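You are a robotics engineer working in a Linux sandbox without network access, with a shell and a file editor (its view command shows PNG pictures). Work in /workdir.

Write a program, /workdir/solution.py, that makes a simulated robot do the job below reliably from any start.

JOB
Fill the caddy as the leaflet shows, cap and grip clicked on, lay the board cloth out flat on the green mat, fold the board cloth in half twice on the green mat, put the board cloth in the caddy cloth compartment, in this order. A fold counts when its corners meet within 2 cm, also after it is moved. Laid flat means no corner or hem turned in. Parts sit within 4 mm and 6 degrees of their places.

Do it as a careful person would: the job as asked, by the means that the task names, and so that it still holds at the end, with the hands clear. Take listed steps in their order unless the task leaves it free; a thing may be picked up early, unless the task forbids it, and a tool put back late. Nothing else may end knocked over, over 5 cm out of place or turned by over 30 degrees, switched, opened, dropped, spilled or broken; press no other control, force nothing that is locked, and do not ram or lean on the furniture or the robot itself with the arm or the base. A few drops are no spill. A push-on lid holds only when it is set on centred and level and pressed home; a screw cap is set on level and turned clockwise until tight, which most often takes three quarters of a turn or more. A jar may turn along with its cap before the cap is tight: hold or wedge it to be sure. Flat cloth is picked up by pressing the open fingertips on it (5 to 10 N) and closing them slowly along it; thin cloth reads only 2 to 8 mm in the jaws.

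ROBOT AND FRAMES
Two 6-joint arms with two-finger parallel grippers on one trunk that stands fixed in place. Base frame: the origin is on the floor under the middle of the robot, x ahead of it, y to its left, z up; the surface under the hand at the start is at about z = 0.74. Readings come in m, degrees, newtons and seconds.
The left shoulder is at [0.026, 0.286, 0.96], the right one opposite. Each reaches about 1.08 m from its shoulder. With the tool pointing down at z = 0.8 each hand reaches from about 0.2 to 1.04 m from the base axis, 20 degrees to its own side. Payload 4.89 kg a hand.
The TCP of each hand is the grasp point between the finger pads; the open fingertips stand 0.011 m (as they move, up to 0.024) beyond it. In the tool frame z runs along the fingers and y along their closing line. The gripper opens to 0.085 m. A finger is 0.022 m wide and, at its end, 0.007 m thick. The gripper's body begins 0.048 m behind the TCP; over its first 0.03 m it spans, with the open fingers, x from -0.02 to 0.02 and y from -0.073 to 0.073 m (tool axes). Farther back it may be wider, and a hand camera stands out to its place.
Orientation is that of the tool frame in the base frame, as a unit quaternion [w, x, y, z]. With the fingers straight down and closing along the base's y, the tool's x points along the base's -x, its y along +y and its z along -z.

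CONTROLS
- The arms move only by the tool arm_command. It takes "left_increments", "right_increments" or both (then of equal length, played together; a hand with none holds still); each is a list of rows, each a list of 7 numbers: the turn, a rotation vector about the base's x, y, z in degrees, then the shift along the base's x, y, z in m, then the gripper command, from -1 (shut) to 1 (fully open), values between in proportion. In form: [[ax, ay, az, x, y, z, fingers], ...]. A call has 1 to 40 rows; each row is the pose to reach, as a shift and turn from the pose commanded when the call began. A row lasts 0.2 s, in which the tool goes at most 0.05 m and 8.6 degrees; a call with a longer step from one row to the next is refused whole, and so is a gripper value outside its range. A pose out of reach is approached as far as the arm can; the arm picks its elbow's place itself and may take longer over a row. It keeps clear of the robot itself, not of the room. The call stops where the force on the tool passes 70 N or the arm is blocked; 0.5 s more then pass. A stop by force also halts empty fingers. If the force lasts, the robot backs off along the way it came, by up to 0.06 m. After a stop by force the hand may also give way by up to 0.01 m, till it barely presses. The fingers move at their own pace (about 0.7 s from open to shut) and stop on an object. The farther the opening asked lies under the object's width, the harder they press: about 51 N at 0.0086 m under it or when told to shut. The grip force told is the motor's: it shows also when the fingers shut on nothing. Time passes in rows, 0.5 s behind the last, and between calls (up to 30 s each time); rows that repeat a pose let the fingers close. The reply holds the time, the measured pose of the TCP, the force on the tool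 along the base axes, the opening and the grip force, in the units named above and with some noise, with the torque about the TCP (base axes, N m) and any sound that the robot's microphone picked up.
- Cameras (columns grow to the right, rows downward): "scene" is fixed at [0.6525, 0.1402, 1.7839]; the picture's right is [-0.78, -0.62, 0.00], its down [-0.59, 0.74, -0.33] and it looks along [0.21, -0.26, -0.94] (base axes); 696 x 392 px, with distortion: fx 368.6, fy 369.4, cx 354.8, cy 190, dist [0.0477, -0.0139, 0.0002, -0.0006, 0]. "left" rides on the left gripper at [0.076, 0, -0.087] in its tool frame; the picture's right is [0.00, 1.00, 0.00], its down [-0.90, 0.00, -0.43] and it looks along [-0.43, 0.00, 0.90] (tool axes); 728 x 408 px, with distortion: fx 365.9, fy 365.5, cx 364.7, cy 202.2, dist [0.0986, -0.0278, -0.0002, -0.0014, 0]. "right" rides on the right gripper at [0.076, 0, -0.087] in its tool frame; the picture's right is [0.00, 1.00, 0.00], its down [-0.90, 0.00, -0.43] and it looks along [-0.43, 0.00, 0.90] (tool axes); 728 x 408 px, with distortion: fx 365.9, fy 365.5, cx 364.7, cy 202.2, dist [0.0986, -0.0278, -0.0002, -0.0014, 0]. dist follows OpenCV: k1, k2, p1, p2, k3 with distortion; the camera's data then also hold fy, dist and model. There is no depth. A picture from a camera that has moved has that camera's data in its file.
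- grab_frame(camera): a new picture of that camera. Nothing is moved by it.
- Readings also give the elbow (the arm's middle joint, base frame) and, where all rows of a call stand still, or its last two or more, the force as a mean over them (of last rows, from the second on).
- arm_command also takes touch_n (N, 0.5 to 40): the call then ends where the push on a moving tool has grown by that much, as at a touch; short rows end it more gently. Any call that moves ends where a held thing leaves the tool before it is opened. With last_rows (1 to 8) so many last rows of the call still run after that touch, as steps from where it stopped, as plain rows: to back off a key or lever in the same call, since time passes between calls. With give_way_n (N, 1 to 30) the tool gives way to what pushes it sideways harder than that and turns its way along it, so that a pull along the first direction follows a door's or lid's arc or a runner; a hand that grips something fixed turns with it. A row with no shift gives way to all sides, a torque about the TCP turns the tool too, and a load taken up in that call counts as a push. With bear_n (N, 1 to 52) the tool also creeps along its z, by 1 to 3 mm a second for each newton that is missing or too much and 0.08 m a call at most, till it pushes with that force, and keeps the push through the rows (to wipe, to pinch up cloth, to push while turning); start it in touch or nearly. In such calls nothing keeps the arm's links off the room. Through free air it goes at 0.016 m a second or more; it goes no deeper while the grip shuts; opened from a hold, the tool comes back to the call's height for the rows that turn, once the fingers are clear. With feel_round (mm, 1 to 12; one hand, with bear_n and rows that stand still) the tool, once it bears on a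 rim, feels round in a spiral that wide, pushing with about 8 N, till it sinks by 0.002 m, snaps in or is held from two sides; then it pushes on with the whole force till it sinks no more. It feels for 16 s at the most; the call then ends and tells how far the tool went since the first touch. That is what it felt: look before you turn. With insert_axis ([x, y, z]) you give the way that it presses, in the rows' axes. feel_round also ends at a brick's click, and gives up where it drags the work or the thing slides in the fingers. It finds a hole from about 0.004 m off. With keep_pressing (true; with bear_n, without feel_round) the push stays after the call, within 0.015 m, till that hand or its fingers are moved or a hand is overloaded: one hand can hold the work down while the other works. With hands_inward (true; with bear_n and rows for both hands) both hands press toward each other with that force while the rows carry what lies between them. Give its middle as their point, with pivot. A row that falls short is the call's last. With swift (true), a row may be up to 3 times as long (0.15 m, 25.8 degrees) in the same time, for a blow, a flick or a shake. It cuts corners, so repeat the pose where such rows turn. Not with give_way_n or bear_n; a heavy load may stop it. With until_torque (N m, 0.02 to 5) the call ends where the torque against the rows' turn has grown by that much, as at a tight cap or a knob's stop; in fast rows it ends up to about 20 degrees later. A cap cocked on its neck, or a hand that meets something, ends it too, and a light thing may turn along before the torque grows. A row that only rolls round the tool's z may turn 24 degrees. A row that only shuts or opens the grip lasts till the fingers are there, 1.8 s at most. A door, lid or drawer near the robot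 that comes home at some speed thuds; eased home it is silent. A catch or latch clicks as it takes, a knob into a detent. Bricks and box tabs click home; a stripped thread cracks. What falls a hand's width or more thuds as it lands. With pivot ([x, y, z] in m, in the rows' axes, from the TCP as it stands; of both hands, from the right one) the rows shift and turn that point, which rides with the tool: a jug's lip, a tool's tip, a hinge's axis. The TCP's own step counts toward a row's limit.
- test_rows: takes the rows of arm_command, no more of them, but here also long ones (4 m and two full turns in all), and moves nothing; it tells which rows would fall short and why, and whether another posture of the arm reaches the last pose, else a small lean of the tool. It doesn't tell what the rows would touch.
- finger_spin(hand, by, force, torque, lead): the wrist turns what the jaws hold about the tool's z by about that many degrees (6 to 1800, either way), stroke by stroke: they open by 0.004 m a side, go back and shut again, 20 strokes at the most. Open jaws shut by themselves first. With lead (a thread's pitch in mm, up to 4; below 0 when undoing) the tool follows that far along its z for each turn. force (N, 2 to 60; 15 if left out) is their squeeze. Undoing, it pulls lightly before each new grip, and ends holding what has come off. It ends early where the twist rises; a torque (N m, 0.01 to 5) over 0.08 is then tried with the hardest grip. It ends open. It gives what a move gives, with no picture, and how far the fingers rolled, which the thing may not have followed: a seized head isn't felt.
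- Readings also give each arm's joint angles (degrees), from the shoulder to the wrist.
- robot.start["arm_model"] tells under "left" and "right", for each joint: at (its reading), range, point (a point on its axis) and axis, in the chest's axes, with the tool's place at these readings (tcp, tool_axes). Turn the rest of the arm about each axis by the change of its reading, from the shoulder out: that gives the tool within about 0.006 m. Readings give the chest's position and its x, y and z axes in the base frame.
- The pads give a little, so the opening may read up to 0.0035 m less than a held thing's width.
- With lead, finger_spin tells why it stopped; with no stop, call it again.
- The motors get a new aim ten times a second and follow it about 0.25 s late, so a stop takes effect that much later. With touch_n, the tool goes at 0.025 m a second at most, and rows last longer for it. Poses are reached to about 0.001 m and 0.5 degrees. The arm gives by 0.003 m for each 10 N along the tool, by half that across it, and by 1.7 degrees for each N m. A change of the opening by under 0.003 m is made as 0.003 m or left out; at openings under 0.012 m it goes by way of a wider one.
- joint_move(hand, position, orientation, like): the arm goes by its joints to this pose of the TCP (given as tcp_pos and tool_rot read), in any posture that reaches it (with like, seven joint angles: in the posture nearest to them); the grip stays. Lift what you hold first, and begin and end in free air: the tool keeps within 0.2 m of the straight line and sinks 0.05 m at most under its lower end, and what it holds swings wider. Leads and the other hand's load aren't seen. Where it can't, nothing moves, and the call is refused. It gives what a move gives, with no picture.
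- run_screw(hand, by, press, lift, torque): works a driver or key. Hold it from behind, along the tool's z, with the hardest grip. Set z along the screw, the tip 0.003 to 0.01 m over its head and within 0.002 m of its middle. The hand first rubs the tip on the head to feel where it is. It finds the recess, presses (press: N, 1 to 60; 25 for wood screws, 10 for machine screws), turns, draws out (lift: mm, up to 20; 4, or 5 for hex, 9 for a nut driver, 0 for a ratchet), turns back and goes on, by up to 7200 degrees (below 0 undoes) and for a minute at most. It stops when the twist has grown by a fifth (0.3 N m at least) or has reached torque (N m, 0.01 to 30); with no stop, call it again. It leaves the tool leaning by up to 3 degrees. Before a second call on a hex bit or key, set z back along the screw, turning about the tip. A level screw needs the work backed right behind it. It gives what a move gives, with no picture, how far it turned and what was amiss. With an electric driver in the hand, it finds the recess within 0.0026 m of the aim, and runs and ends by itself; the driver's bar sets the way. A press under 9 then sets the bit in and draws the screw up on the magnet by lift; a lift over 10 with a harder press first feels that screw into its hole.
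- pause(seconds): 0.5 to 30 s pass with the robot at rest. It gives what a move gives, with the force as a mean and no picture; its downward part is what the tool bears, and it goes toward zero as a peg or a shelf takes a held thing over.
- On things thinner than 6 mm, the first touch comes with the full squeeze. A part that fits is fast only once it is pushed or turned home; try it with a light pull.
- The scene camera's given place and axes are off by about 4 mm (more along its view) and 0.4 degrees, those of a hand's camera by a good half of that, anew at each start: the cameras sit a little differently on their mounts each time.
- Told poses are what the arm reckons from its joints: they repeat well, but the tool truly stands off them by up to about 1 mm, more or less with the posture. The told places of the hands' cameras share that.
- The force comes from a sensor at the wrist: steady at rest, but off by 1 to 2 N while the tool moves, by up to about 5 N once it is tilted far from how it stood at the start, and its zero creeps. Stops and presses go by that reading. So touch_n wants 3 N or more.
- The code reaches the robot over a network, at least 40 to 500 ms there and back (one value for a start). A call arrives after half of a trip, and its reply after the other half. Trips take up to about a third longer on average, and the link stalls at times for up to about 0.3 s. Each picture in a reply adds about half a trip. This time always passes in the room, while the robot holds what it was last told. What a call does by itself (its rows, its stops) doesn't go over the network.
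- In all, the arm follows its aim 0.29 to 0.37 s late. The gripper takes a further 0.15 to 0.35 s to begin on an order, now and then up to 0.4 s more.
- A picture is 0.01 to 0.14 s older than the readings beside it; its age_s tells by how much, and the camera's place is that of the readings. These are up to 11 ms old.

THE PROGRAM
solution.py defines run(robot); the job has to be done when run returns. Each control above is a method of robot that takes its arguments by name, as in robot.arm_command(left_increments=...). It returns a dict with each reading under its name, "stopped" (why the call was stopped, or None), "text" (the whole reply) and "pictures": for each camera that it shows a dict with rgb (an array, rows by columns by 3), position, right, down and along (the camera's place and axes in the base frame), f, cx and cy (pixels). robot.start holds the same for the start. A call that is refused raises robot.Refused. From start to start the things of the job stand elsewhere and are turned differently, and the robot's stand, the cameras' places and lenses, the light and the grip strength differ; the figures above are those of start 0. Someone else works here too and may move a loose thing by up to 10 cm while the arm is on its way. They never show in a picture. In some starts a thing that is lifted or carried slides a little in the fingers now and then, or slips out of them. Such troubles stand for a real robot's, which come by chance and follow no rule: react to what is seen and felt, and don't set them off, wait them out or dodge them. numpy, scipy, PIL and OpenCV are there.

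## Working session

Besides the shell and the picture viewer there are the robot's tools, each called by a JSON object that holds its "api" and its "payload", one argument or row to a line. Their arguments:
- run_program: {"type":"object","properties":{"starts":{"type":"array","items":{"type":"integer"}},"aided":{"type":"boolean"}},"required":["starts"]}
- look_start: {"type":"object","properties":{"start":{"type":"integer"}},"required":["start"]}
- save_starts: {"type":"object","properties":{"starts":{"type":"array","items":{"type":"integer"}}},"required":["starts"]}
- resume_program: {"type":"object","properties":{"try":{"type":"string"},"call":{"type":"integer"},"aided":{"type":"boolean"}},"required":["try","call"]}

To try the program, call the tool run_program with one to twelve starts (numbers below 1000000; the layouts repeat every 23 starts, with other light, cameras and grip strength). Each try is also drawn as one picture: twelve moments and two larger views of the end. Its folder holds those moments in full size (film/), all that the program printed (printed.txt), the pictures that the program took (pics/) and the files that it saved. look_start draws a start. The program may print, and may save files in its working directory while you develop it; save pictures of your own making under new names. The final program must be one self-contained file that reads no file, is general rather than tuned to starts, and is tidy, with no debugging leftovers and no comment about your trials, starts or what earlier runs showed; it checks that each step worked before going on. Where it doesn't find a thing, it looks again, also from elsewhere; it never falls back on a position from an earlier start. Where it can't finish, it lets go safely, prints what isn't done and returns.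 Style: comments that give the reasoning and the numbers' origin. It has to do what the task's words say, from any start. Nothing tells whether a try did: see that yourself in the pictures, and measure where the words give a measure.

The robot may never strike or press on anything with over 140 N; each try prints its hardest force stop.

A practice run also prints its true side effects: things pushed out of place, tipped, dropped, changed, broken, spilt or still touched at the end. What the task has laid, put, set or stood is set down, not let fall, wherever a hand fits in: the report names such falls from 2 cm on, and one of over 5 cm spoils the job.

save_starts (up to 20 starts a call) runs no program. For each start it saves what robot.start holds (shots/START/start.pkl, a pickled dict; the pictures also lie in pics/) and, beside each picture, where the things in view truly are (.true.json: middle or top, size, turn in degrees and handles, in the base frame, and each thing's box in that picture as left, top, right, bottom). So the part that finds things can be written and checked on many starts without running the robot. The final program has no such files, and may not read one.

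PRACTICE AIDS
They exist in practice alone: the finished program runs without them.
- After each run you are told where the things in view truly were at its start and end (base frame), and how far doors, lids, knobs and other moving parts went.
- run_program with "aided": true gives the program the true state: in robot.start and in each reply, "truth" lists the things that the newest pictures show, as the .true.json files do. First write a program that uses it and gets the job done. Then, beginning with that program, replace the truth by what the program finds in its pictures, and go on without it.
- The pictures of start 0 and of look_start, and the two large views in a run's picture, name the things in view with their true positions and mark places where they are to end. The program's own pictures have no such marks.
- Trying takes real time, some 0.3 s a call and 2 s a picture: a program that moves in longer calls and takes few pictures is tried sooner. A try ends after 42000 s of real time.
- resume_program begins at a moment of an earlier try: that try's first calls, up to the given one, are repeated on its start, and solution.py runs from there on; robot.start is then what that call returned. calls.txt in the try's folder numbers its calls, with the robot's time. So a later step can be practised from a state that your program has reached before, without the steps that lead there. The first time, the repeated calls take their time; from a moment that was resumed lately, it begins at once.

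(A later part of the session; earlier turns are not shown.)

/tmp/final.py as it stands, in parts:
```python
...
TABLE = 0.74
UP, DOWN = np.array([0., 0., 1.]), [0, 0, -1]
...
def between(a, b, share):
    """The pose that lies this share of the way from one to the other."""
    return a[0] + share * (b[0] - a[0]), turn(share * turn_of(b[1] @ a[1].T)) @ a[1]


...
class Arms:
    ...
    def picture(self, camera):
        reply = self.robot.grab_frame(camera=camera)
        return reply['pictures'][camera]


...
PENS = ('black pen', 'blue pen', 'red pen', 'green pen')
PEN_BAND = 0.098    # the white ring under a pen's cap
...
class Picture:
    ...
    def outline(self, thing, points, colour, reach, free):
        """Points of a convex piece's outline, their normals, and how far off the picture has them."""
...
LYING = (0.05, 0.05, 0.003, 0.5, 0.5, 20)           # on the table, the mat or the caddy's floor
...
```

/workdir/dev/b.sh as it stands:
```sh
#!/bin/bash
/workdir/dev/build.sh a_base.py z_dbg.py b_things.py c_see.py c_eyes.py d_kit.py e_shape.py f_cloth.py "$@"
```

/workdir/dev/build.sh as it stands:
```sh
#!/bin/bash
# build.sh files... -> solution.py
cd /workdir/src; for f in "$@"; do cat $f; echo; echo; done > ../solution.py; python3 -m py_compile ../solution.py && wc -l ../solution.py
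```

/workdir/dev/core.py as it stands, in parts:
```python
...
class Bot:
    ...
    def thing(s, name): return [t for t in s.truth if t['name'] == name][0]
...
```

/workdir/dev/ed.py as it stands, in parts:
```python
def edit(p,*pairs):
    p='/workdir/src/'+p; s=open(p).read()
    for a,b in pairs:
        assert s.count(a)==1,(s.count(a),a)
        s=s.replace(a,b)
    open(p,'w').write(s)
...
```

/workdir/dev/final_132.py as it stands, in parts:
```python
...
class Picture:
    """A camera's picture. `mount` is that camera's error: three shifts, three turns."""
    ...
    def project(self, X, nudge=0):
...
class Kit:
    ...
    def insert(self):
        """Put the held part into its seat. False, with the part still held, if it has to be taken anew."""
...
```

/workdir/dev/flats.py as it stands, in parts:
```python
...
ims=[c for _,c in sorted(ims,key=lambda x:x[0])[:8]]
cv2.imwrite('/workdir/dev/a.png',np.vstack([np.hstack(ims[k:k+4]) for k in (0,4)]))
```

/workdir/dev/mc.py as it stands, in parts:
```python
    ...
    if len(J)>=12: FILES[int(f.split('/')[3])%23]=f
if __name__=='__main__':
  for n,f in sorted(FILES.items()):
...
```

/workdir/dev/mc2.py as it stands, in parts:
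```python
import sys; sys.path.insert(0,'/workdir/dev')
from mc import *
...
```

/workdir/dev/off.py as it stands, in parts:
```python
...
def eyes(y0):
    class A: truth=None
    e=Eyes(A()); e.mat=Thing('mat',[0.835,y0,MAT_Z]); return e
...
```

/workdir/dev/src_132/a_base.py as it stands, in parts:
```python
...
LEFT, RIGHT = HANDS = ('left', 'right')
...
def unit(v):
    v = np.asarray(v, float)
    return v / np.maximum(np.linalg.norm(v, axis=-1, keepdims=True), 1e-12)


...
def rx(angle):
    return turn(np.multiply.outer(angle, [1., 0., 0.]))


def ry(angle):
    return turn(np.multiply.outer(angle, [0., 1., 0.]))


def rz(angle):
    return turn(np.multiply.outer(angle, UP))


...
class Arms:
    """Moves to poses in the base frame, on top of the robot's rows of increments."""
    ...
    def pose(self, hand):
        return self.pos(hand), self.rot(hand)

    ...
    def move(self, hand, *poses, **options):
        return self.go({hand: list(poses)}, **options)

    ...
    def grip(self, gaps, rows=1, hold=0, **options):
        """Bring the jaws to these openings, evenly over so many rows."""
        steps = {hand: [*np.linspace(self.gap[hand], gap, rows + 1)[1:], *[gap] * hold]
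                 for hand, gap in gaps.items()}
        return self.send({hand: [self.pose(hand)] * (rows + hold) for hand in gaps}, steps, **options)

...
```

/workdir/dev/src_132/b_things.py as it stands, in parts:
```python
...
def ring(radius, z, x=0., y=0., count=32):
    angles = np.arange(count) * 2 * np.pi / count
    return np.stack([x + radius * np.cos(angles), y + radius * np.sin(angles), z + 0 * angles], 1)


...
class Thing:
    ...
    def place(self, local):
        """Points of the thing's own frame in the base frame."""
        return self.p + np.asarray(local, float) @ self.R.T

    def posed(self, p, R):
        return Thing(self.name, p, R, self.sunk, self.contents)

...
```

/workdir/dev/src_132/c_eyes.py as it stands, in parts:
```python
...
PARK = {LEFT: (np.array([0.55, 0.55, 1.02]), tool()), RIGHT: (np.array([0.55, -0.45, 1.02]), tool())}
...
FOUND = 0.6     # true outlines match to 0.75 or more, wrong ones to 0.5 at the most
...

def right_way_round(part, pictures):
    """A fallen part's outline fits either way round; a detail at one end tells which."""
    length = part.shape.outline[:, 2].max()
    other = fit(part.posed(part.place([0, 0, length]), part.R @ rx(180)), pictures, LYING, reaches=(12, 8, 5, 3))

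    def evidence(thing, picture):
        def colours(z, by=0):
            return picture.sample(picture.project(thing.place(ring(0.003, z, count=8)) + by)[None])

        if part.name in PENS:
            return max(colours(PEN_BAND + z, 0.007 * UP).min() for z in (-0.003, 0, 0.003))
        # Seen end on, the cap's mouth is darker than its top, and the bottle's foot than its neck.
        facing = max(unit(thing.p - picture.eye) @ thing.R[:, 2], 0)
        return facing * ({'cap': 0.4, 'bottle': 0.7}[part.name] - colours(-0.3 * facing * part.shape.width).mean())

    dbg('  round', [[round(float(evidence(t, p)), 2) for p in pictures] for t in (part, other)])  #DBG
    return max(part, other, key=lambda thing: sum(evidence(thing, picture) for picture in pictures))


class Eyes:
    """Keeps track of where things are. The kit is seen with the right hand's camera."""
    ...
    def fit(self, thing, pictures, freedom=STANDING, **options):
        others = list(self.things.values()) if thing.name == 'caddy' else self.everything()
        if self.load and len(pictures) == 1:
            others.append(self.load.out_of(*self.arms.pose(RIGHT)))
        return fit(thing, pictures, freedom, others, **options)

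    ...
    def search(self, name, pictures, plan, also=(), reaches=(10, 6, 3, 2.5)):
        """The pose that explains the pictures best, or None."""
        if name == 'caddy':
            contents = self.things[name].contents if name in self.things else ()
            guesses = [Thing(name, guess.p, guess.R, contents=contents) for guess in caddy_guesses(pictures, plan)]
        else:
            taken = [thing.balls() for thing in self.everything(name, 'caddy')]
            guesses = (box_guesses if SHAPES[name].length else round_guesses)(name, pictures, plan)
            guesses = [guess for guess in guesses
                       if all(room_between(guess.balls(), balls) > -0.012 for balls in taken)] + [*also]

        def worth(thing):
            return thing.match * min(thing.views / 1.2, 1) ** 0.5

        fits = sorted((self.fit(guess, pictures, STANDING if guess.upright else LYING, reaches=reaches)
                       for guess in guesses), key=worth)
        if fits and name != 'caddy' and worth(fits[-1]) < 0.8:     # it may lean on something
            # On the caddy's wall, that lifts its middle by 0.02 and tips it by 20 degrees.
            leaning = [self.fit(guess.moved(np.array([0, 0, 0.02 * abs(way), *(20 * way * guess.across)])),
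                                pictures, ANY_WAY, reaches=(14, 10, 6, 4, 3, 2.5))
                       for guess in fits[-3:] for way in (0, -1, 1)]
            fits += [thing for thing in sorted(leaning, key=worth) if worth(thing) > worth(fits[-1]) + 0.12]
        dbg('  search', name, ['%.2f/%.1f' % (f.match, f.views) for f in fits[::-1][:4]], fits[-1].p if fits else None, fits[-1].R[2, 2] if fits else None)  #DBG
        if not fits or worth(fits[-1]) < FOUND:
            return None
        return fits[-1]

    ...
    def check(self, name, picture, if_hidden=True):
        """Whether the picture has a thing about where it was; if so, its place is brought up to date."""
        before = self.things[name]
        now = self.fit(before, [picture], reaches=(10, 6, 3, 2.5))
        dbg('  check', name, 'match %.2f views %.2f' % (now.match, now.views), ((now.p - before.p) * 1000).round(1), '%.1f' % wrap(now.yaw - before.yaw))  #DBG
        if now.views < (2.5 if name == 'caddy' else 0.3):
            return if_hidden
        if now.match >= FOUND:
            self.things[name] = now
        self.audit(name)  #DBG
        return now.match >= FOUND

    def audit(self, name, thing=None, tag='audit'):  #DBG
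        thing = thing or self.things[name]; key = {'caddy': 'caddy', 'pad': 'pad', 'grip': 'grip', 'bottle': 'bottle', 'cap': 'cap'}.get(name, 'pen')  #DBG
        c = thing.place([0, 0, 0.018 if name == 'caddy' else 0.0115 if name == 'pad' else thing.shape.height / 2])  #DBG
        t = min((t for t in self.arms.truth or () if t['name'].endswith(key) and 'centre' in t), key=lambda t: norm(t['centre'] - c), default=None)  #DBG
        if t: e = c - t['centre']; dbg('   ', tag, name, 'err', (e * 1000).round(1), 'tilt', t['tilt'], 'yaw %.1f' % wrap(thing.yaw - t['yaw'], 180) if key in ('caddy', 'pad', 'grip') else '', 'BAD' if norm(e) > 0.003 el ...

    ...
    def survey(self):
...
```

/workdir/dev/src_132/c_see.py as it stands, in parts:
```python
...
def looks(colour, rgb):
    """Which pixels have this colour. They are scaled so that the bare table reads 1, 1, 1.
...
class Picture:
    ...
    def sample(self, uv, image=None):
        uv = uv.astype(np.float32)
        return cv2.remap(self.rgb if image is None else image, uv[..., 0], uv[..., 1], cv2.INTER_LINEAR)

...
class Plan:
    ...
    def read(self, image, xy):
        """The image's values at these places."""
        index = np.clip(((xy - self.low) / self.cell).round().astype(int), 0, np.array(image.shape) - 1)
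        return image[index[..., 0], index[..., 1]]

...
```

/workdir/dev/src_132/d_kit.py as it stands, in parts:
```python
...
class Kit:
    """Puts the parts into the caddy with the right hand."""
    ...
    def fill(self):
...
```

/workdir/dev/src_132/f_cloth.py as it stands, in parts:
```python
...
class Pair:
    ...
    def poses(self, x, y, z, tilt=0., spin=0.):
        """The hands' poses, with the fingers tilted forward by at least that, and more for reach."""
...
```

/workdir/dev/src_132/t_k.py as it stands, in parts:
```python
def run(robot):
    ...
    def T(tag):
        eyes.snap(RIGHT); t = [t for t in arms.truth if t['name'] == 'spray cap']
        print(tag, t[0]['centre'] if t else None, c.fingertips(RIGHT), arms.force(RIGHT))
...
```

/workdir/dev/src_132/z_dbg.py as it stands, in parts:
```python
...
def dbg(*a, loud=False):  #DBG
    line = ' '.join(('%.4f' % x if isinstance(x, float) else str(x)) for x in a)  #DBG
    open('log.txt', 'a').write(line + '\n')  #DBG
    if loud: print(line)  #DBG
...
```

```bash
cd /workdir/runs/132_start315; cat > /workdir/dev/crop.py <<'E'
import sys,pickle,cv2,numpy as np
sys.path.insert(0,'/workdir/dev')
import importlib.util
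spec=importlib.util.spec_from_file_location('S','/workdir/dev/final_132.py'); S=importlib.util.module_from_spec(spec); spec.loader.exec_module(S)
def load(f):
    d=pickle.load(open(f+'.pkl','rb')); d['rgb']=cv2.imread(f+'.png')[:,:,::-1]; return S.Picture(d,np.zeros(6)),d
if __name__=='__main__':
    tiles=[]
    for f in sys.argv[1:]:
        pic,d=load(f)
        t=[t for t in d['truth'] if t['name']=='spray cap']
        if not t: tiles.append(np.zeros((300,300,3),np.uint8)); continue
        uv=pic.project(np.array(t[0]['centre']))
        im=cv2.getRectSubPix(d['rgb'][:,:,::-1].copy(),(100,100),tuple(map(float,uv)))
        im=cv2.resize(im,(300,300),interpolation=cv2.INTER_CUBIC); cv2.putText(im,f.split('/')[-1][:4]+' %s'%t[0]['tilt'],(5,20),0,0.6,(0,0,255),2); tiles.append(im)
    while len(tiles)%5: tiles.append(tiles[0]*0)
    cv2.imwrite('/workdir/dev/a.png',np.vstack([np.hstack(tiles[k:k+5]) for k in range(0,len(tiles),5)]))
E
python3 /workdir/dev/crop.py v038_right v039_right v040_right v041_right v042_right v043_right v044_right v046_right v047_right v048_right; grep -h -A1 "  round " ../*/log.txt | cut -c1-200
```

```text
  round [[0.07, -0.0], [0.0, -0.07]]
    audit bottle err [ 1.3 36.4 -1. ] tilt 90  BAD
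--
  round [[0.05, 0.0], [0.0, -0.19]]
    audit bottle err [-3.4  2.   2.6] tilt 90  BAD
--
  round [[-0.01, -0.0], [0.0, 0.16]]
    audit bottle err [-1.8  6.5 -1.2] tilt 90  BAD
--
  round [[0.11, 0.0], [-0.0, -0.0]]
    audit cap err [ 0.3  0.2 -1.3] tilt 90  
--
  round [[0.0, 0.54], [0.24, 0.33]]
    audit green pen err [  3.2  12.5 -23.7] tilt 69  BAD
--
  round [[0.14, 0.0], [0.0, 0.0]]
    audit bottle err [ 0.3 -0.3 -2.7] tilt 90  
--
  round [[0.0, 0.0], [0.0, 0.16]]
    audit bottle err [ 0.6  1.1 -6.5] tilt 90  BAD
--
  round [[0.16, 0.0], [0.0, 0.0]]
    audit bottle err [ 1.8  0.2 -1.8] tilt 90  
--
  round [[0.23, 0.2, 0.22, 0.22, 0.21], [0.93, 0.98, 0.96, 0.95, 0.96]]
    audit blue pen err [-1.4 -0.2  0.4] tilt 90  
--
  round [[-0.0, -0.0, -0.0, -0.0], [-0.0, -0.01, -0.0, 0.03]]
    audit cap err [ 0.4 -0.  -2.1] tilt 90  
--
  round [[0.75, 0.63, 0.41, 0.84, 0.22], [0.44, 0.48, 0.48, 0.46, 0.3]]
    audit green pen err [-0.3  1.8 -0.5] tilt 72  
--
  round [[-0.0, -0.0, -0.01, 0.04, -0.0], [0.02, -0.0, -0.0, -0.0, 0.07]]
    audit cap err [ 0.3  0.6 -0.4] tilt 90  
--
  round [[-0.0, -0.0, -0.01, 0.04, -0.0], [0.02, -0.0, -0.0, -0.0, 0.08]]
    audit cap err [ 0.2  0.6 -0.1] tilt 90  
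--
  round [[-0.0, -0.0, -0.01, 0.05, -0.0], [0.02, -0.0, -0.0, -0.0, 0.08]]
    audit cap err [0.1 0.7 0.3] tilt 90  
--
  round [[-0.0, -0.0, -0.01, 0.04, -0.0], [0.02, -0.0, -0.0, -0.0, 0.08]]
    audit cap err [0.2 0.7 0. ] tilt 90  
--
  round [[-0.0, -0.0, -0.01, 0.04, -0.0], [0.02, -0.0, -0.0, -0.0, 0.07]]
    audit cap err [ 0.3  0.6 -0.3] tilt 90  
--
  round [[-0.0, -0.0, -0.01, 0.04, -0.0], [0.02, -0.0, -0.0, -0.0, 0.07]]
    audit cap err [ 0.2  0.6 -0.1] tilt 90  
--
  round [[-0.0, -0.0, -0.01, 0.04, -0.0], [0.02, -0.0, -0.0, -0.0, 0.07]]
    audit cap err [0.2 0.6 0.2] tilt 90  
--
  round [[1.02, 0.96, 1.07, 0.86, 1.03], [0.21, 0.19, 0.2, 0.24, 0.21]]
    audit black pen err [-0.3  0.6 -0.6] tilt 90  
--
  round [[-0.0, -0.0, -0.01, 0.04, -0.0], [0.02, -0.0, -0.0, -0.0, 0.07]]
    audit cap err [0.1 0.6 0.1] tilt 90  
--
  round [[-0.0, -0.0, -0.01, 0.04, -0.0], [0.02, -0.0, -0.0, -0.0, 0.07]]
    audit cap err [0.2 0.7 0. ] tilt 90  
--
  round [[-0.0, -0.0, -0.01, 0.04, -0.0], [0.02, -0.0, -0.0, -0.0, 0.07]]
    audit cap err [0.2 0.6 0.3] tilt 90  
--
  round [[-0.0, -0.0, -0.01, 0.04, -0.0], [0.02, -0.0, -0.0, -0.0, 0.08]]
    audit cap err [0.2 0.6 0. ] tilt 90  
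--
  round [[-0.0, -0.0, -0.01, 0.04, -0.0], [0.02, -0.0, -0.0, -0.0, 0.07]]
    audit cap err [0.1 0.6 0.2] tilt 90  
--
  round [[-0.0, -0.0, -0.01, 0.05, -0.0], [0.02, -0.0, -0.0, -0.0, 0.08]]
    audit cap err [0.1 0.7 0.1] tilt 90  
--
  round [[-0.0, -0.0, -0.01, 0.04, -0.0], [0.02, -0.0, -0.0, -0.0, 0.07]]
    audit cap err [ 0.2  0.6 -0.1] tilt 90  
--
  round [[-0.0, -0.0, -0.01, 0.04, -0.0], [0.02, -0.0, -0.0, -0.0, 0.07]]
    audit cap err [ 0.2  0.6 -0.1] tilt 90  
--
  round [[-0.0, -0.0, -0.01, 0.04, -0.0], [0.02, -0.0, -0.0, -0.0, 0.06]]
    audit cap err [ 0.3  0.5 -0. ] tilt 90  
--
  round [[-0.0, -0.0, -0.01, 0.03, -0.0], [0.02, -0.0, -0.0, -0.0, 0.07]]
    audit cap err [-0.2  0.6 -0.4] tilt 90  
--
  round [[-0.0, -0.0, -0.01, 0.04, -0.0], [0.02, -0.0, -0.0, -0.0, 0.08]]
    audit cap err [ 0.2  0.7 -0. ] tilt 90  
--
  round [[-0.0, -0.0, -0.01, 0.03, -0.0], [0.02, -0.0, -0.0, -0.0, 0.08]]
    audit cap err [ 0.   1.1 -0.5] tilt 90  
--
  round [[-0.0, -0.0, -0.01, 0.03, -0.0], [0.02, -0.0, -0.0, -0.0, 0.08]]
    audit cap err [-0.2  0.5 -0.4] tilt 90  
--
  round [[-0.0, -0.0, -0.01, 0.03, -0.0], [0.02, -0.0, -0.0, -0.0, 0.07]]
    audit cap err [-0.   0.9 -0.9] tilt 90  
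--
  round [[-0.0, -0.0, -0.01, 0.03, -0.0], [0.02, -0.0, -0.0, -0.0, 0.07]]
    audit cap err [-0.1  0.2 -0.4] tilt 90  
--
  round [[-0.0, -0.0, -0.01, 0.03, -0.0], [0.01, -0.0, -0.0, -0.0, 0.07]]
    audit cap err [ 0.6  0.7 -0.6] tilt 90  
--
  round [[-0.0, -0.0, -0.01, 0.04, -0.0], [0.02, -0.0, -0.0, -0.0, 0.07]]
    audit cap err [ 0.2  0.7 -0. ] tilt 90  
--
  round [[-0.0, -0.0, -0.01, 0.03, -0.0], [0.0, -0.0, -0.0, -0.0, 0.05]]
    audit cap err [ 0.3  0.3 -0.4] tilt 90  
--
  round [[-0.0, -0.0, -0.01, 0.03, -0.0], [0.0, -0.0, -0.0, -0.0, 0.03]]
    audit cap err [ 0.6  0.4 -0.5] tilt 90  
--
  round [[-0.0, -0.0, -0.0, -0.0], [0.04, 0.03, 0.04, 0.05]]
    audit cap err [ 2.3 -1.  -4.8] tilt 90  BAD
--
  round [[-0.0, -0.0, -0.0, 0.0, -0.0], [0.03, 0.0, 0.0, -0.0, -0.15]]
    audit cap err [ 0.1 -0.1 -1.3] tilt 90  
```

View /workdir/dev/a.png

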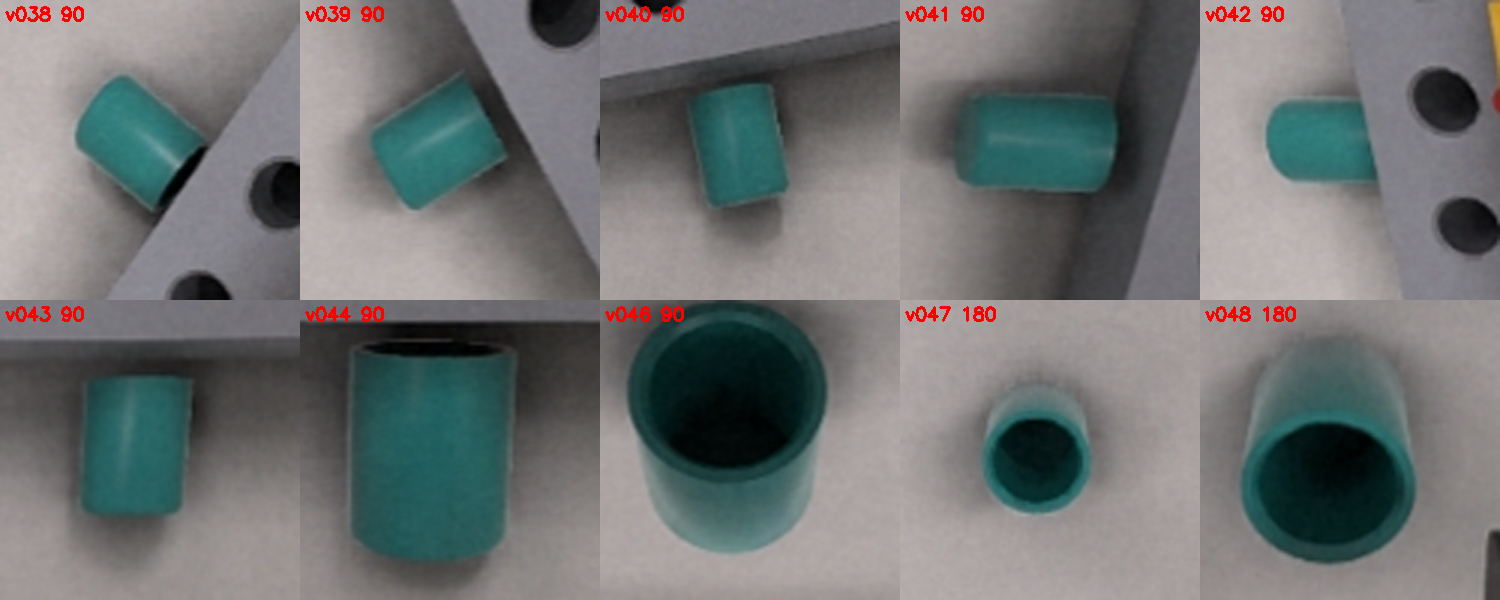

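```bash
cd /workdir; cat src/t_drop.py; cat > dev/captop.py <<'E'
import sys,glob,re,numpy as np
sys.path.insert(0,'/workdir/dev')
from crop import *
from multiprocessing import Pool
def one(f):
    try: pic,d=load(f)
    except Exception: return None
    t=[t for t in d['truth'] or () if t['name']=='spray cap']
    if not t or t[0]['tilt'] not in (0,1,2,179,180): return None
    top=np.array(t[0]['centre'])+[0,0,0.015]
    uv=pic.project(top+S.ring(0.003,0,count=8))
    if not (5<uv[:,0].min() and uv[:,0].max()<720 and 5<uv[:,1].min() and uv[:,1].max()<400): return None
    c=pic.sample(uv[None])[0].mean(0)
    return f,t[0]['tilt'],c
if __name__=='__main__':
    fs=[]
    for log in sorted(glob.glob('runs/*/log.txt')):
        L=open(log).read().split('\n')
        for i,l in enumerate(L):
            if l.startswith('  check cap match') and L[i-1].startswith('  pic') and float(l.split()[3])>=0.6 and float(l.split()[5])>=0.3: fs.append(log[:-7]+L[i-1].split()[1])
    print(len(fs))
    R=[r for r in Pool(8).map(one,fs) if r]
    up=sorted([(r[2].mean(),r[0],r[2].round(2)) for r in R if r[1]<10],key=lambda x:x[0]); dn=sorted([(r[2].mean(),r[0],r[2].round(2)) for r in R if r[1]>10],key=lambda x:x[0])
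    print(len(up),np.percentile([u[0] for u in up],[0,1,5,50,95,100]).round(2)); [print(u) for u in up[:6]]
    print(len(dn),[round(float(u[0]),2) for u in dn]); print(dn[0],dn[-1])
E
python3 dev/captop.py
```

```text
def run(robot):
    arms = Arms(robot); eyes = Eyes(arms); kit = Kit(arms, eyes)
    rng = np.random.default_rng(int(robot.start['pictures']['left']['f'] * 1000))
    todo = {str(rng.choice(['pad', 'grip'])): 0, str(rng.choice(['bottle', 'cap'])): 0, str(rng.choice(PENS)): 0}
    todo = {k: int(rng.integers(0, 2)) for k in todo}
    carry = kit.carry
    def dropping(*poses, **options):
        name = eyes.load.name
        if name in todo:
            todo[name] -= 1
            if todo[name] < 0:
                del todo[name]; t = rng.uniform(0.3, 1.0); p = arms.pos(RIGHT)
                arms.move(RIGHT, (p + t * (poses[-1][0] - p), None))
                g = arms.gap[RIGHT]; arms.grip({RIGHT: g + 0.012}, hold=1); arms.grip({RIGHT: g}, hold=1)
                raise Slipped
        return carry(*poses, **options)
    kit.carry = dropping
    try:
        eyes.survey(); kit.fill()
        dbg('DONE', arms.last['time'], loud=True)
    except (Trouble, robot.Refused) as e:
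        dbg('TROUBLE', e, loud=True)
    arms.move(RIGHT, PARK[RIGHT])
520
495 [0.28 0.3  0.34 0.46 0.55 0.64]
(np.float32(0.2806991), 'runs/125_start173/v035_right', array([0.17, 0.34, 0.33], dtype=float32))
(np.float32(0.29310474), 'runs/091_start100/v035_right', array([0.12, 0.38, 0.38], dtype=float32))
(np.float32(0.29740313), 'runs/125_start169/v036_right', array([0.1, 0.4, 0.4], dtype=float32))
(np.float32(0.2994131), 'runs/080_start31/v034_right', array([0.12, 0.39, 0.39], dtype=float32))
(np.float32(0.30355522), 'runs/044_start6/v034_right', array([0.15, 0.38, 0.37], dtype=float32))
(np.float32(0.30431738), 'runs/091_start100/v032_right', array([0.13, 0.4 , 0.39], dtype=float32))
12 [0.09, 0.1, 0.1, 0.1, 0.11, 0.11, 0.11, 0.12, 0.12, 0.12, 0.12, 0.13]
(np.float32(0.094349824), 'runs/132_start315/v091_right', array([0.01, 0.13, 0.13], dtype=float32)) (np.float32(0.1250182), 'runs/132_start315/v095_right', array([0.03, 0.17, 0.17], dtype=float32))
```

```bash
cd /workdir; cat > dev/capend.py <<'E'
import sys,glob,re,numpy as np
sys.path.insert(0,'/workdir/dev')
from crop import *
seen=set()
for log in sorted(glob.glob('runs/*/log.txt')):
    txt=open(log).read()
    if 'audit cap' not in txt or '  round ' not in txt: continue
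    n=0
    for f in sorted(glob.glob(log[:-7]+'v*_right.pkl')):
        d=pickle.load(open(f,'rb'))
        t=[t for t in d['truth'] or () if t['name']=='spray cap']
        if not t or t[0]['tilt']!=90 or t[0]['centre'][2]>0.76: continue
        n+=1
        if n>22: break
        pic,d=load(f[:-4]); c=np.array(t[0]['centre'])
        best=max((S.fit(S.Thing('cap',c-R[:,2]*0.015,R),[pic],S.LYING) for R in S.rz(np.arange(0,180,30))@S.ry(90)),key=lambda x:x.match)
        if best.match<0.7: continue
        for th in (best,best.posed(best.place([0,0,0.03]),best.R@S.rx(180))):
            facing=S.unit(th.p-pic.eye)@th.R[:,2]
            if facing>0.15:
                e=pic.sample(pic.project(th.place(S.ring(0.003,-0.3*facing*0.025,count=8)))[None]); e0=pic.sample(pic.project(th.place(S.ring(0.003,0,count=8)))[None])
                print(f[5:-10],'facing %.2f'%facing,e[0].mean(0).round(2),'%.2f'%e.mean(),'teal %.2f'%S.looks('teal',e).mean(),'| z0 %.2f %.2f'%(e0.mean(),S.looks('teal',e0).mean()))
E
timeout 500 python3 dev/capend.py
```

```text
078_start34/v050 facing 0.26 [0.21 0.41 0.42] 0.35 teal 0.75 | z0 0.23 1.00
078_start34/v051 facing 0.40 [0.18 0.4  0.4 ] 0.33 teal 1.00 | z0 0.22 1.00
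078_start34/v052 facing 0.38 [0.19 0.41 0.42] 0.34 teal 1.00 | z0 0.24 1.00
078_start34/v053 facing 0.53 [0.17 0.45 0.45] 0.36 teal 1.00 | z0 0.19 1.00
086_start85/v034 facing 0.20 [0.34 0.52 0.51] 0.45 teal 0.38 | z0 0.28 1.00
086_start85/v035 facing 0.32 [0.32 0.5  0.5 ] 0.44 teal 0.50 | z0 0.26 1.00
086_start85/v036 facing 0.23 [0.38 0.56 0.56] 0.50 teal 0.38 | z0 0.30 1.00
086_start85/v037 facing 0.19 [0.37 0.57 0.56] 0.50 teal 0.50 | z0 0.31 1.00
086_start85/v039 facing 0.54 [0.27 0.47 0.47] 0.40 teal 0.50 | z0 0.22 1.00
086_start85/v040 facing 0.63 [0. 0. 0.] 0.00 teal 0.00 | z0 0.13 0.62
086_start85/v041 facing 0.86 [0.02 0.17 0.16] 0.11 teal 1.00 | z0 0.07 1.00
086_start85/v043 facing 0.89 [0.18 0.42 0.41] 0.34 teal 1.00 | z0 0.34 1.00
101_start149/v042 facing 0.42 [0.22 0.37 0.36] 0.31 teal 0.50 | z0 0.35 1.00
101_start149/v043 facing 0.36 [0.14 0.25 0.25] 0.21 teal 0.50 | z0 0.14 1.00
101_start149/v051 facing 0.41 [0.21 0.34 0.34] 0.30 teal 0.38 | z0 0.31 1.00
101_start149/v052 facing 0.36 [0.13 0.23 0.23] 0.19 teal 0.50 | z0 0.14 1.00
102_start149/v003 facing 0.26 [0.34 0.45 0.45] 0.41 teal 0.00 | z0 0.41 0.00
102_start149/v006 facing 0.51 [0.08 0.22 0.22] 0.17 teal 1.00 | z0 0.13 1.00
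102_start149/v011 facing 0.20 [0.14 0.22 0.22] 0.20 teal 0.38 | z0 0.14 1.00
102_start149/v012 facing 0.16 [0.38 0.47 0.46] 0.44 teal 0.00 | z0 0.44 0.00
102_start149/v018 facing 0.41 [0.21 0.35 0.34] 0.30 teal 0.50 | z0 0.32 1.00
102_start149/v019 facing 0.36 [0.15 0.26 0.26] 0.22 teal 0.50 | z0 0.14 1.00
103_start149/v003 facing 0.26 [0.34 0.46 0.45] 0.42 teal 0.00 | z0 0.42 0.00
103_start149/v006 facing 0.50 [0.09 0.23 0.22] 0.18 teal 0.75 | z0 0.13 1.00
103_start149/v011 facing 0.20 [0.15 0.25 0.24] 0.21 teal 0.38 | z0 0.15 1.00
103_start149/v012 facing 0.15 [0.38 0.5  0.49] 0.46 teal 0.00 | z0 0.45 0.38
103_start149/v018 facing 0.41 [0.23 0.36 0.35] 0.31 teal 0.00 | z0 0.34 0.00
103_start149/v019 facing 0.36 [0.16 0.28 0.28] 0.24 teal 0.50 | z0 0.14 1.00
105_start149/v003 facing 0.26 [0.34 0.46 0.46] 0.42 teal 0.00 | z0 0.43 0.00
105_start149/v006 facing 0.51 [0.09 0.2  0.2 ] 0.17 teal 0.62 | z0 0.12 1.00
105_start149/v011 facing 0.20 [0.16 0.25 0.25] 0.22 teal 0.38 | z0 0.15 1.00
105_start149/v018 facing 0.41 [0.23 0.36 0.35] 0.31 teal 0.00 | z0 0.34 0.00
105_start149/v019 facing 0.36 [0.16 0.27 0.27] 0.23 teal 0.50 | z0 0.14 1.00
132_start304/v040 facing 0.34 [0.2  0.38 0.38] 0.32 teal 0.62 | z0 0.21 1.00
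132_start304/v041 facing 0.47 [0.17 0.41 0.41] 0.33 teal 0.88 | z0 0.22 1.00
132_start304/v042 facing 0.36 [0.19 0.37 0.38] 0.31 teal 0.62 | z0 0.20 1.00
132_start304/v043 facing 0.38 [0.16 0.36 0.36] 0.29 teal 0.88 | z0 0.19 1.00
132_start304/v044 facing 0.48 [0.16 0.41 0.41] 0.32 teal 1.00 | z0 0.22 1.00
132_start304/v045 facing 0.34 [0.18 0.38 0.38] 0.32 teal 0.88 | z0 0.20 1.00
132_start304/v046 facing 0.50 [0.12 0.31 0.31] 0.25 teal 1.00 | z0 0.16 1.00
132_start304/v050 facing 0.91 [0.17 0.39 0.39] 0.32 teal 1.00 | z0 0.32 1.00
132_start315/v036 facing 0.18 [0. 0. 0.] 0.00 teal 0.00 | z0 0.00 0.00
132_start315/v038 facing 0.17 [0.28 0.3  0.32] 0.30 teal 0.00 | z0 0.04 0.25
132_start315/v041 facing 0.25 [0.32 0.43 0.42] 0.39 teal 0.00 | z0 0.41 0.00
132_start315/v046 facing 0.89 [0.02 0.15 0.15] 0.11 teal 1.00 | z0 0.07 1.00
```

```bash
cd /workdir; python3 - <<'E'
import sys; sys.path.insert(0,'dev')
from ed import *
between('c_eyes.py', 'def right_way_round(part, pictures):', "    dbg('  round'", '''def turned_over(part):
    return part.posed(part.place([0, 0, part.shape.outline[:, 2].max()]), part.R @ rx(180))


def foot_view(part, picture):
    """How squarely a round part's foot faces the camera, and how bright it is."""
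    facing = max(unit(part.p - picture.eye) @ part.R[:, 2], 0)
    beyond = 0.012 * facing if part.name == 'bottle' else 0     # there its neck would show
    return facing, picture.sample(picture.project(part.place(ring(0.003, -beyond, count=8)))[None]).mean()


def right_way_round(part, pictures):
    """A fallen part's outline fits either way round; a detail at one end tells which."""
    other = fit(turned_over(part), pictures, LYING, reaches=(12, 8, 5, 3))

    def evidence(thing, picture):
        if part.name in PENS:
            bands = (thing.place(ring(0.003, PEN_BAND + z, count=8)) + 0.007 * UP for z in (-0.003, 0, 0.003))
            return max(picture.sample(picture.project(band)[None]).min() for band in bands)
        # The bottle's foot is darker than its neck. The cap's mouth reads about 0.1, its top 0.3 or more.
        facing, level = foot_view(thing, picture)
        return facing * (0.7 - level if part.name == 'bottle' else max(0.3 - level, 0))

''')
edit('c_eyes.py', ('''        if now.match >= FOUND:
            self.things[name] = now
        self.audit(name)  #DBG
''', '''        if now.match >= FOUND:
            self.things[name] = now
            if name == 'cap':
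                facing, level = foot_view(turned_over(now), picture)
                if facing > 0.7 and level < 0.2:    # what was taken for its top is its mouth
                    dbg('FLIP cap', facing, float(level), loud=True)  #DBG
                    self.things[name] = turned_over(now)
        self.audit(name)  #DBG
'''),
('''            fits += [thing for thing in sorted(leaning, key=worth) if worth(thing) > worth(fits[-1]) + 0.12]
''','''            leaning = [thing for thing in leaning if thing.place(thing.shape.outline)[:, 2].min() > TABLE - 0.005]
            fits += [thing for thing in sorted(leaning, key=worth) if worth(thing) > worth(fits[-1]) + 0.12]
'''))
E
python3 dev/final.py /tmp/final.py; sed -n 1,60p dev/mc2.py; grep -n "across" src/[a-g]_*.py | grep -v f_cloth
```

```text
unused globals ['run']
unused methods []
unused attrs set()
2403 lines; long: []
import sys; sys.path.insert(0,'/workdir/dev')
from mc import *
import time,pickle
rng=np.random.default_rng(int(sys.argv[1])); t0=time.time(); out=[]
class Stop(Exception): pass
def can_draw(kit,part):
    def tr(*a): raise Stop
    kit.travel=tr
    try: kit.draw_out(part)
    except Stop: return True
    return False
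def ok(kit,part):
    plan=kit.plan_take(part); return plan is not None and plan.room>=0.001
W={}
import copy as C
while time.time()-t0<float(sys.argv[2]):
    n=int(rng.integers(23)); kit=world(FILES[n]); order=['pad','grip','bottle','cap',*PENS]; k=int(rng.choice([0,1,2,3,3,4,5])); name=order[k]
    for q in order[:k]: seat(kit,q)
    a,b=kit.things[name].p,kit.seat(name)[0].p; s=SHAPES[name]; xy=(a+rng.choice([0,rng.uniform()])*(b-a))[:2]+rng.normal(0,0.025,2); yaw=rng.uniform(0,360)
    if s.length: part=Thing(name,at(xy,TABLE),rz(yaw))
    else: R=rz(yaw)@ry(90); part=Thing(name,at(xy,TABLE+s.width/2)-R[:,2]*s.height/2,R)
    if room_between(part.balls(),kit.eyes.obstacles(name))<-0.004 or xy[0]<0.61: continue
    c=kit.things['caddy']; loc=(at(xy,TABLE)-c.p)@c.R
    if (abs(loc[:2])<CADDY_HALF).all():
        if loc[1]>0.04: continue
        part=part.posed(part.p+0.005*UP,part.R)
    kit.things[name]=part
    if ok(kit,part): r='take'
    else:
        d=can_draw(kit,part); r='draw' if d else 'STUCK'
        for p in PENS:
            if p in kit.things and p!=name: del kit.things[p]
        r+='/pens' if ok(kit,part) else '/pensdraw' if not d and can_draw(kit,part) else ''
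    out.append((name.split()[-1],r,n,xy.round(3).tolist(),round(yaw),round(kit.eyes.mat.p[1],3)))
pickle.dump(out,open('/tmp/mc%s.pkl'%sys.argv[1],'wb'))
src/b_things.py:104:    def across(self):
src/c_eyes.py:170:            leaning = [self.fit(guess.moved(np.array([0, 0, 0.02 * abs(way), *(20 * way * guess.across)])),
src/c_eyes.py:192:            axis, middle = np.cross(found.across, UP), found.middle
src/c_eyes.py:194:                self.look(RIGHT, spot, wrap(bearing(found.across), 180), 0.33)
src/d_kit.py:167:        away = max(part.across, -part.across, key=lambda way: room_between(part.balls() + [*(0.015 * way), 0], balls)
```

```bash
cd /workdir; cat > src/t_flip.py <<'E'
def run(robot):
    global right_way_round, foot_view
    arms = Arms(robot); eyes = Eyes(arms); kit = Kit(arms, eyes)
    rng = np.random.default_rng(int(robot.start['pictures']['left']['f'] * 1000))
    mode = int(rng.integers(3)); print('mode', mode)
    rwr, fv = right_way_round, foot_view
    state = {'blind': False}
    def wrong(part, pictures):
        state['blind'] = False
        got = rwr(part, pictures)
        state['blind'] = mode == 2
        return turned_over(got) if mode and part.name == 'cap' else got
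    right_way_round = wrong
    foot_view = lambda part, picture: (0, 1) if state['blind'] and abs(part.R[2, 2]) < 0.7 else fv(part, picture)
    todo = {'cap': 1}
    carry = kit.carry
    def dropping(*poses, **options):
        name = eyes.load.name
        if name in todo:
            todo[name] -= 1
            if todo[name] < 0:
                del todo[name]; t = rng.uniform(0.0, 0.8); p, R = arms.pose(RIGHT)
                arms.move(RIGHT, (p + t * (poses[-1][0] - p), ry(-30) @ R))
                g = arms.gap[RIGHT]; arms.grip({RIGHT: g + 0.012}, hold=1); arms.grip({RIGHT: g}, hold=1)
                raise Slipped
        return carry(*poses, **options)
    kit.carry = dropping
    try:
        eyes.survey(); kit.fill()
        dbg('DONE', arms.last['time'], loud=True)
    except (Trouble, robot.Refused) as e:
        dbg('TROUBLE', e, loud=True)
    arms.move(RIGHT, PARK[RIGHT])
E
dev/b.sh t_flip.py
```

```text
2542 ../solution.py
```

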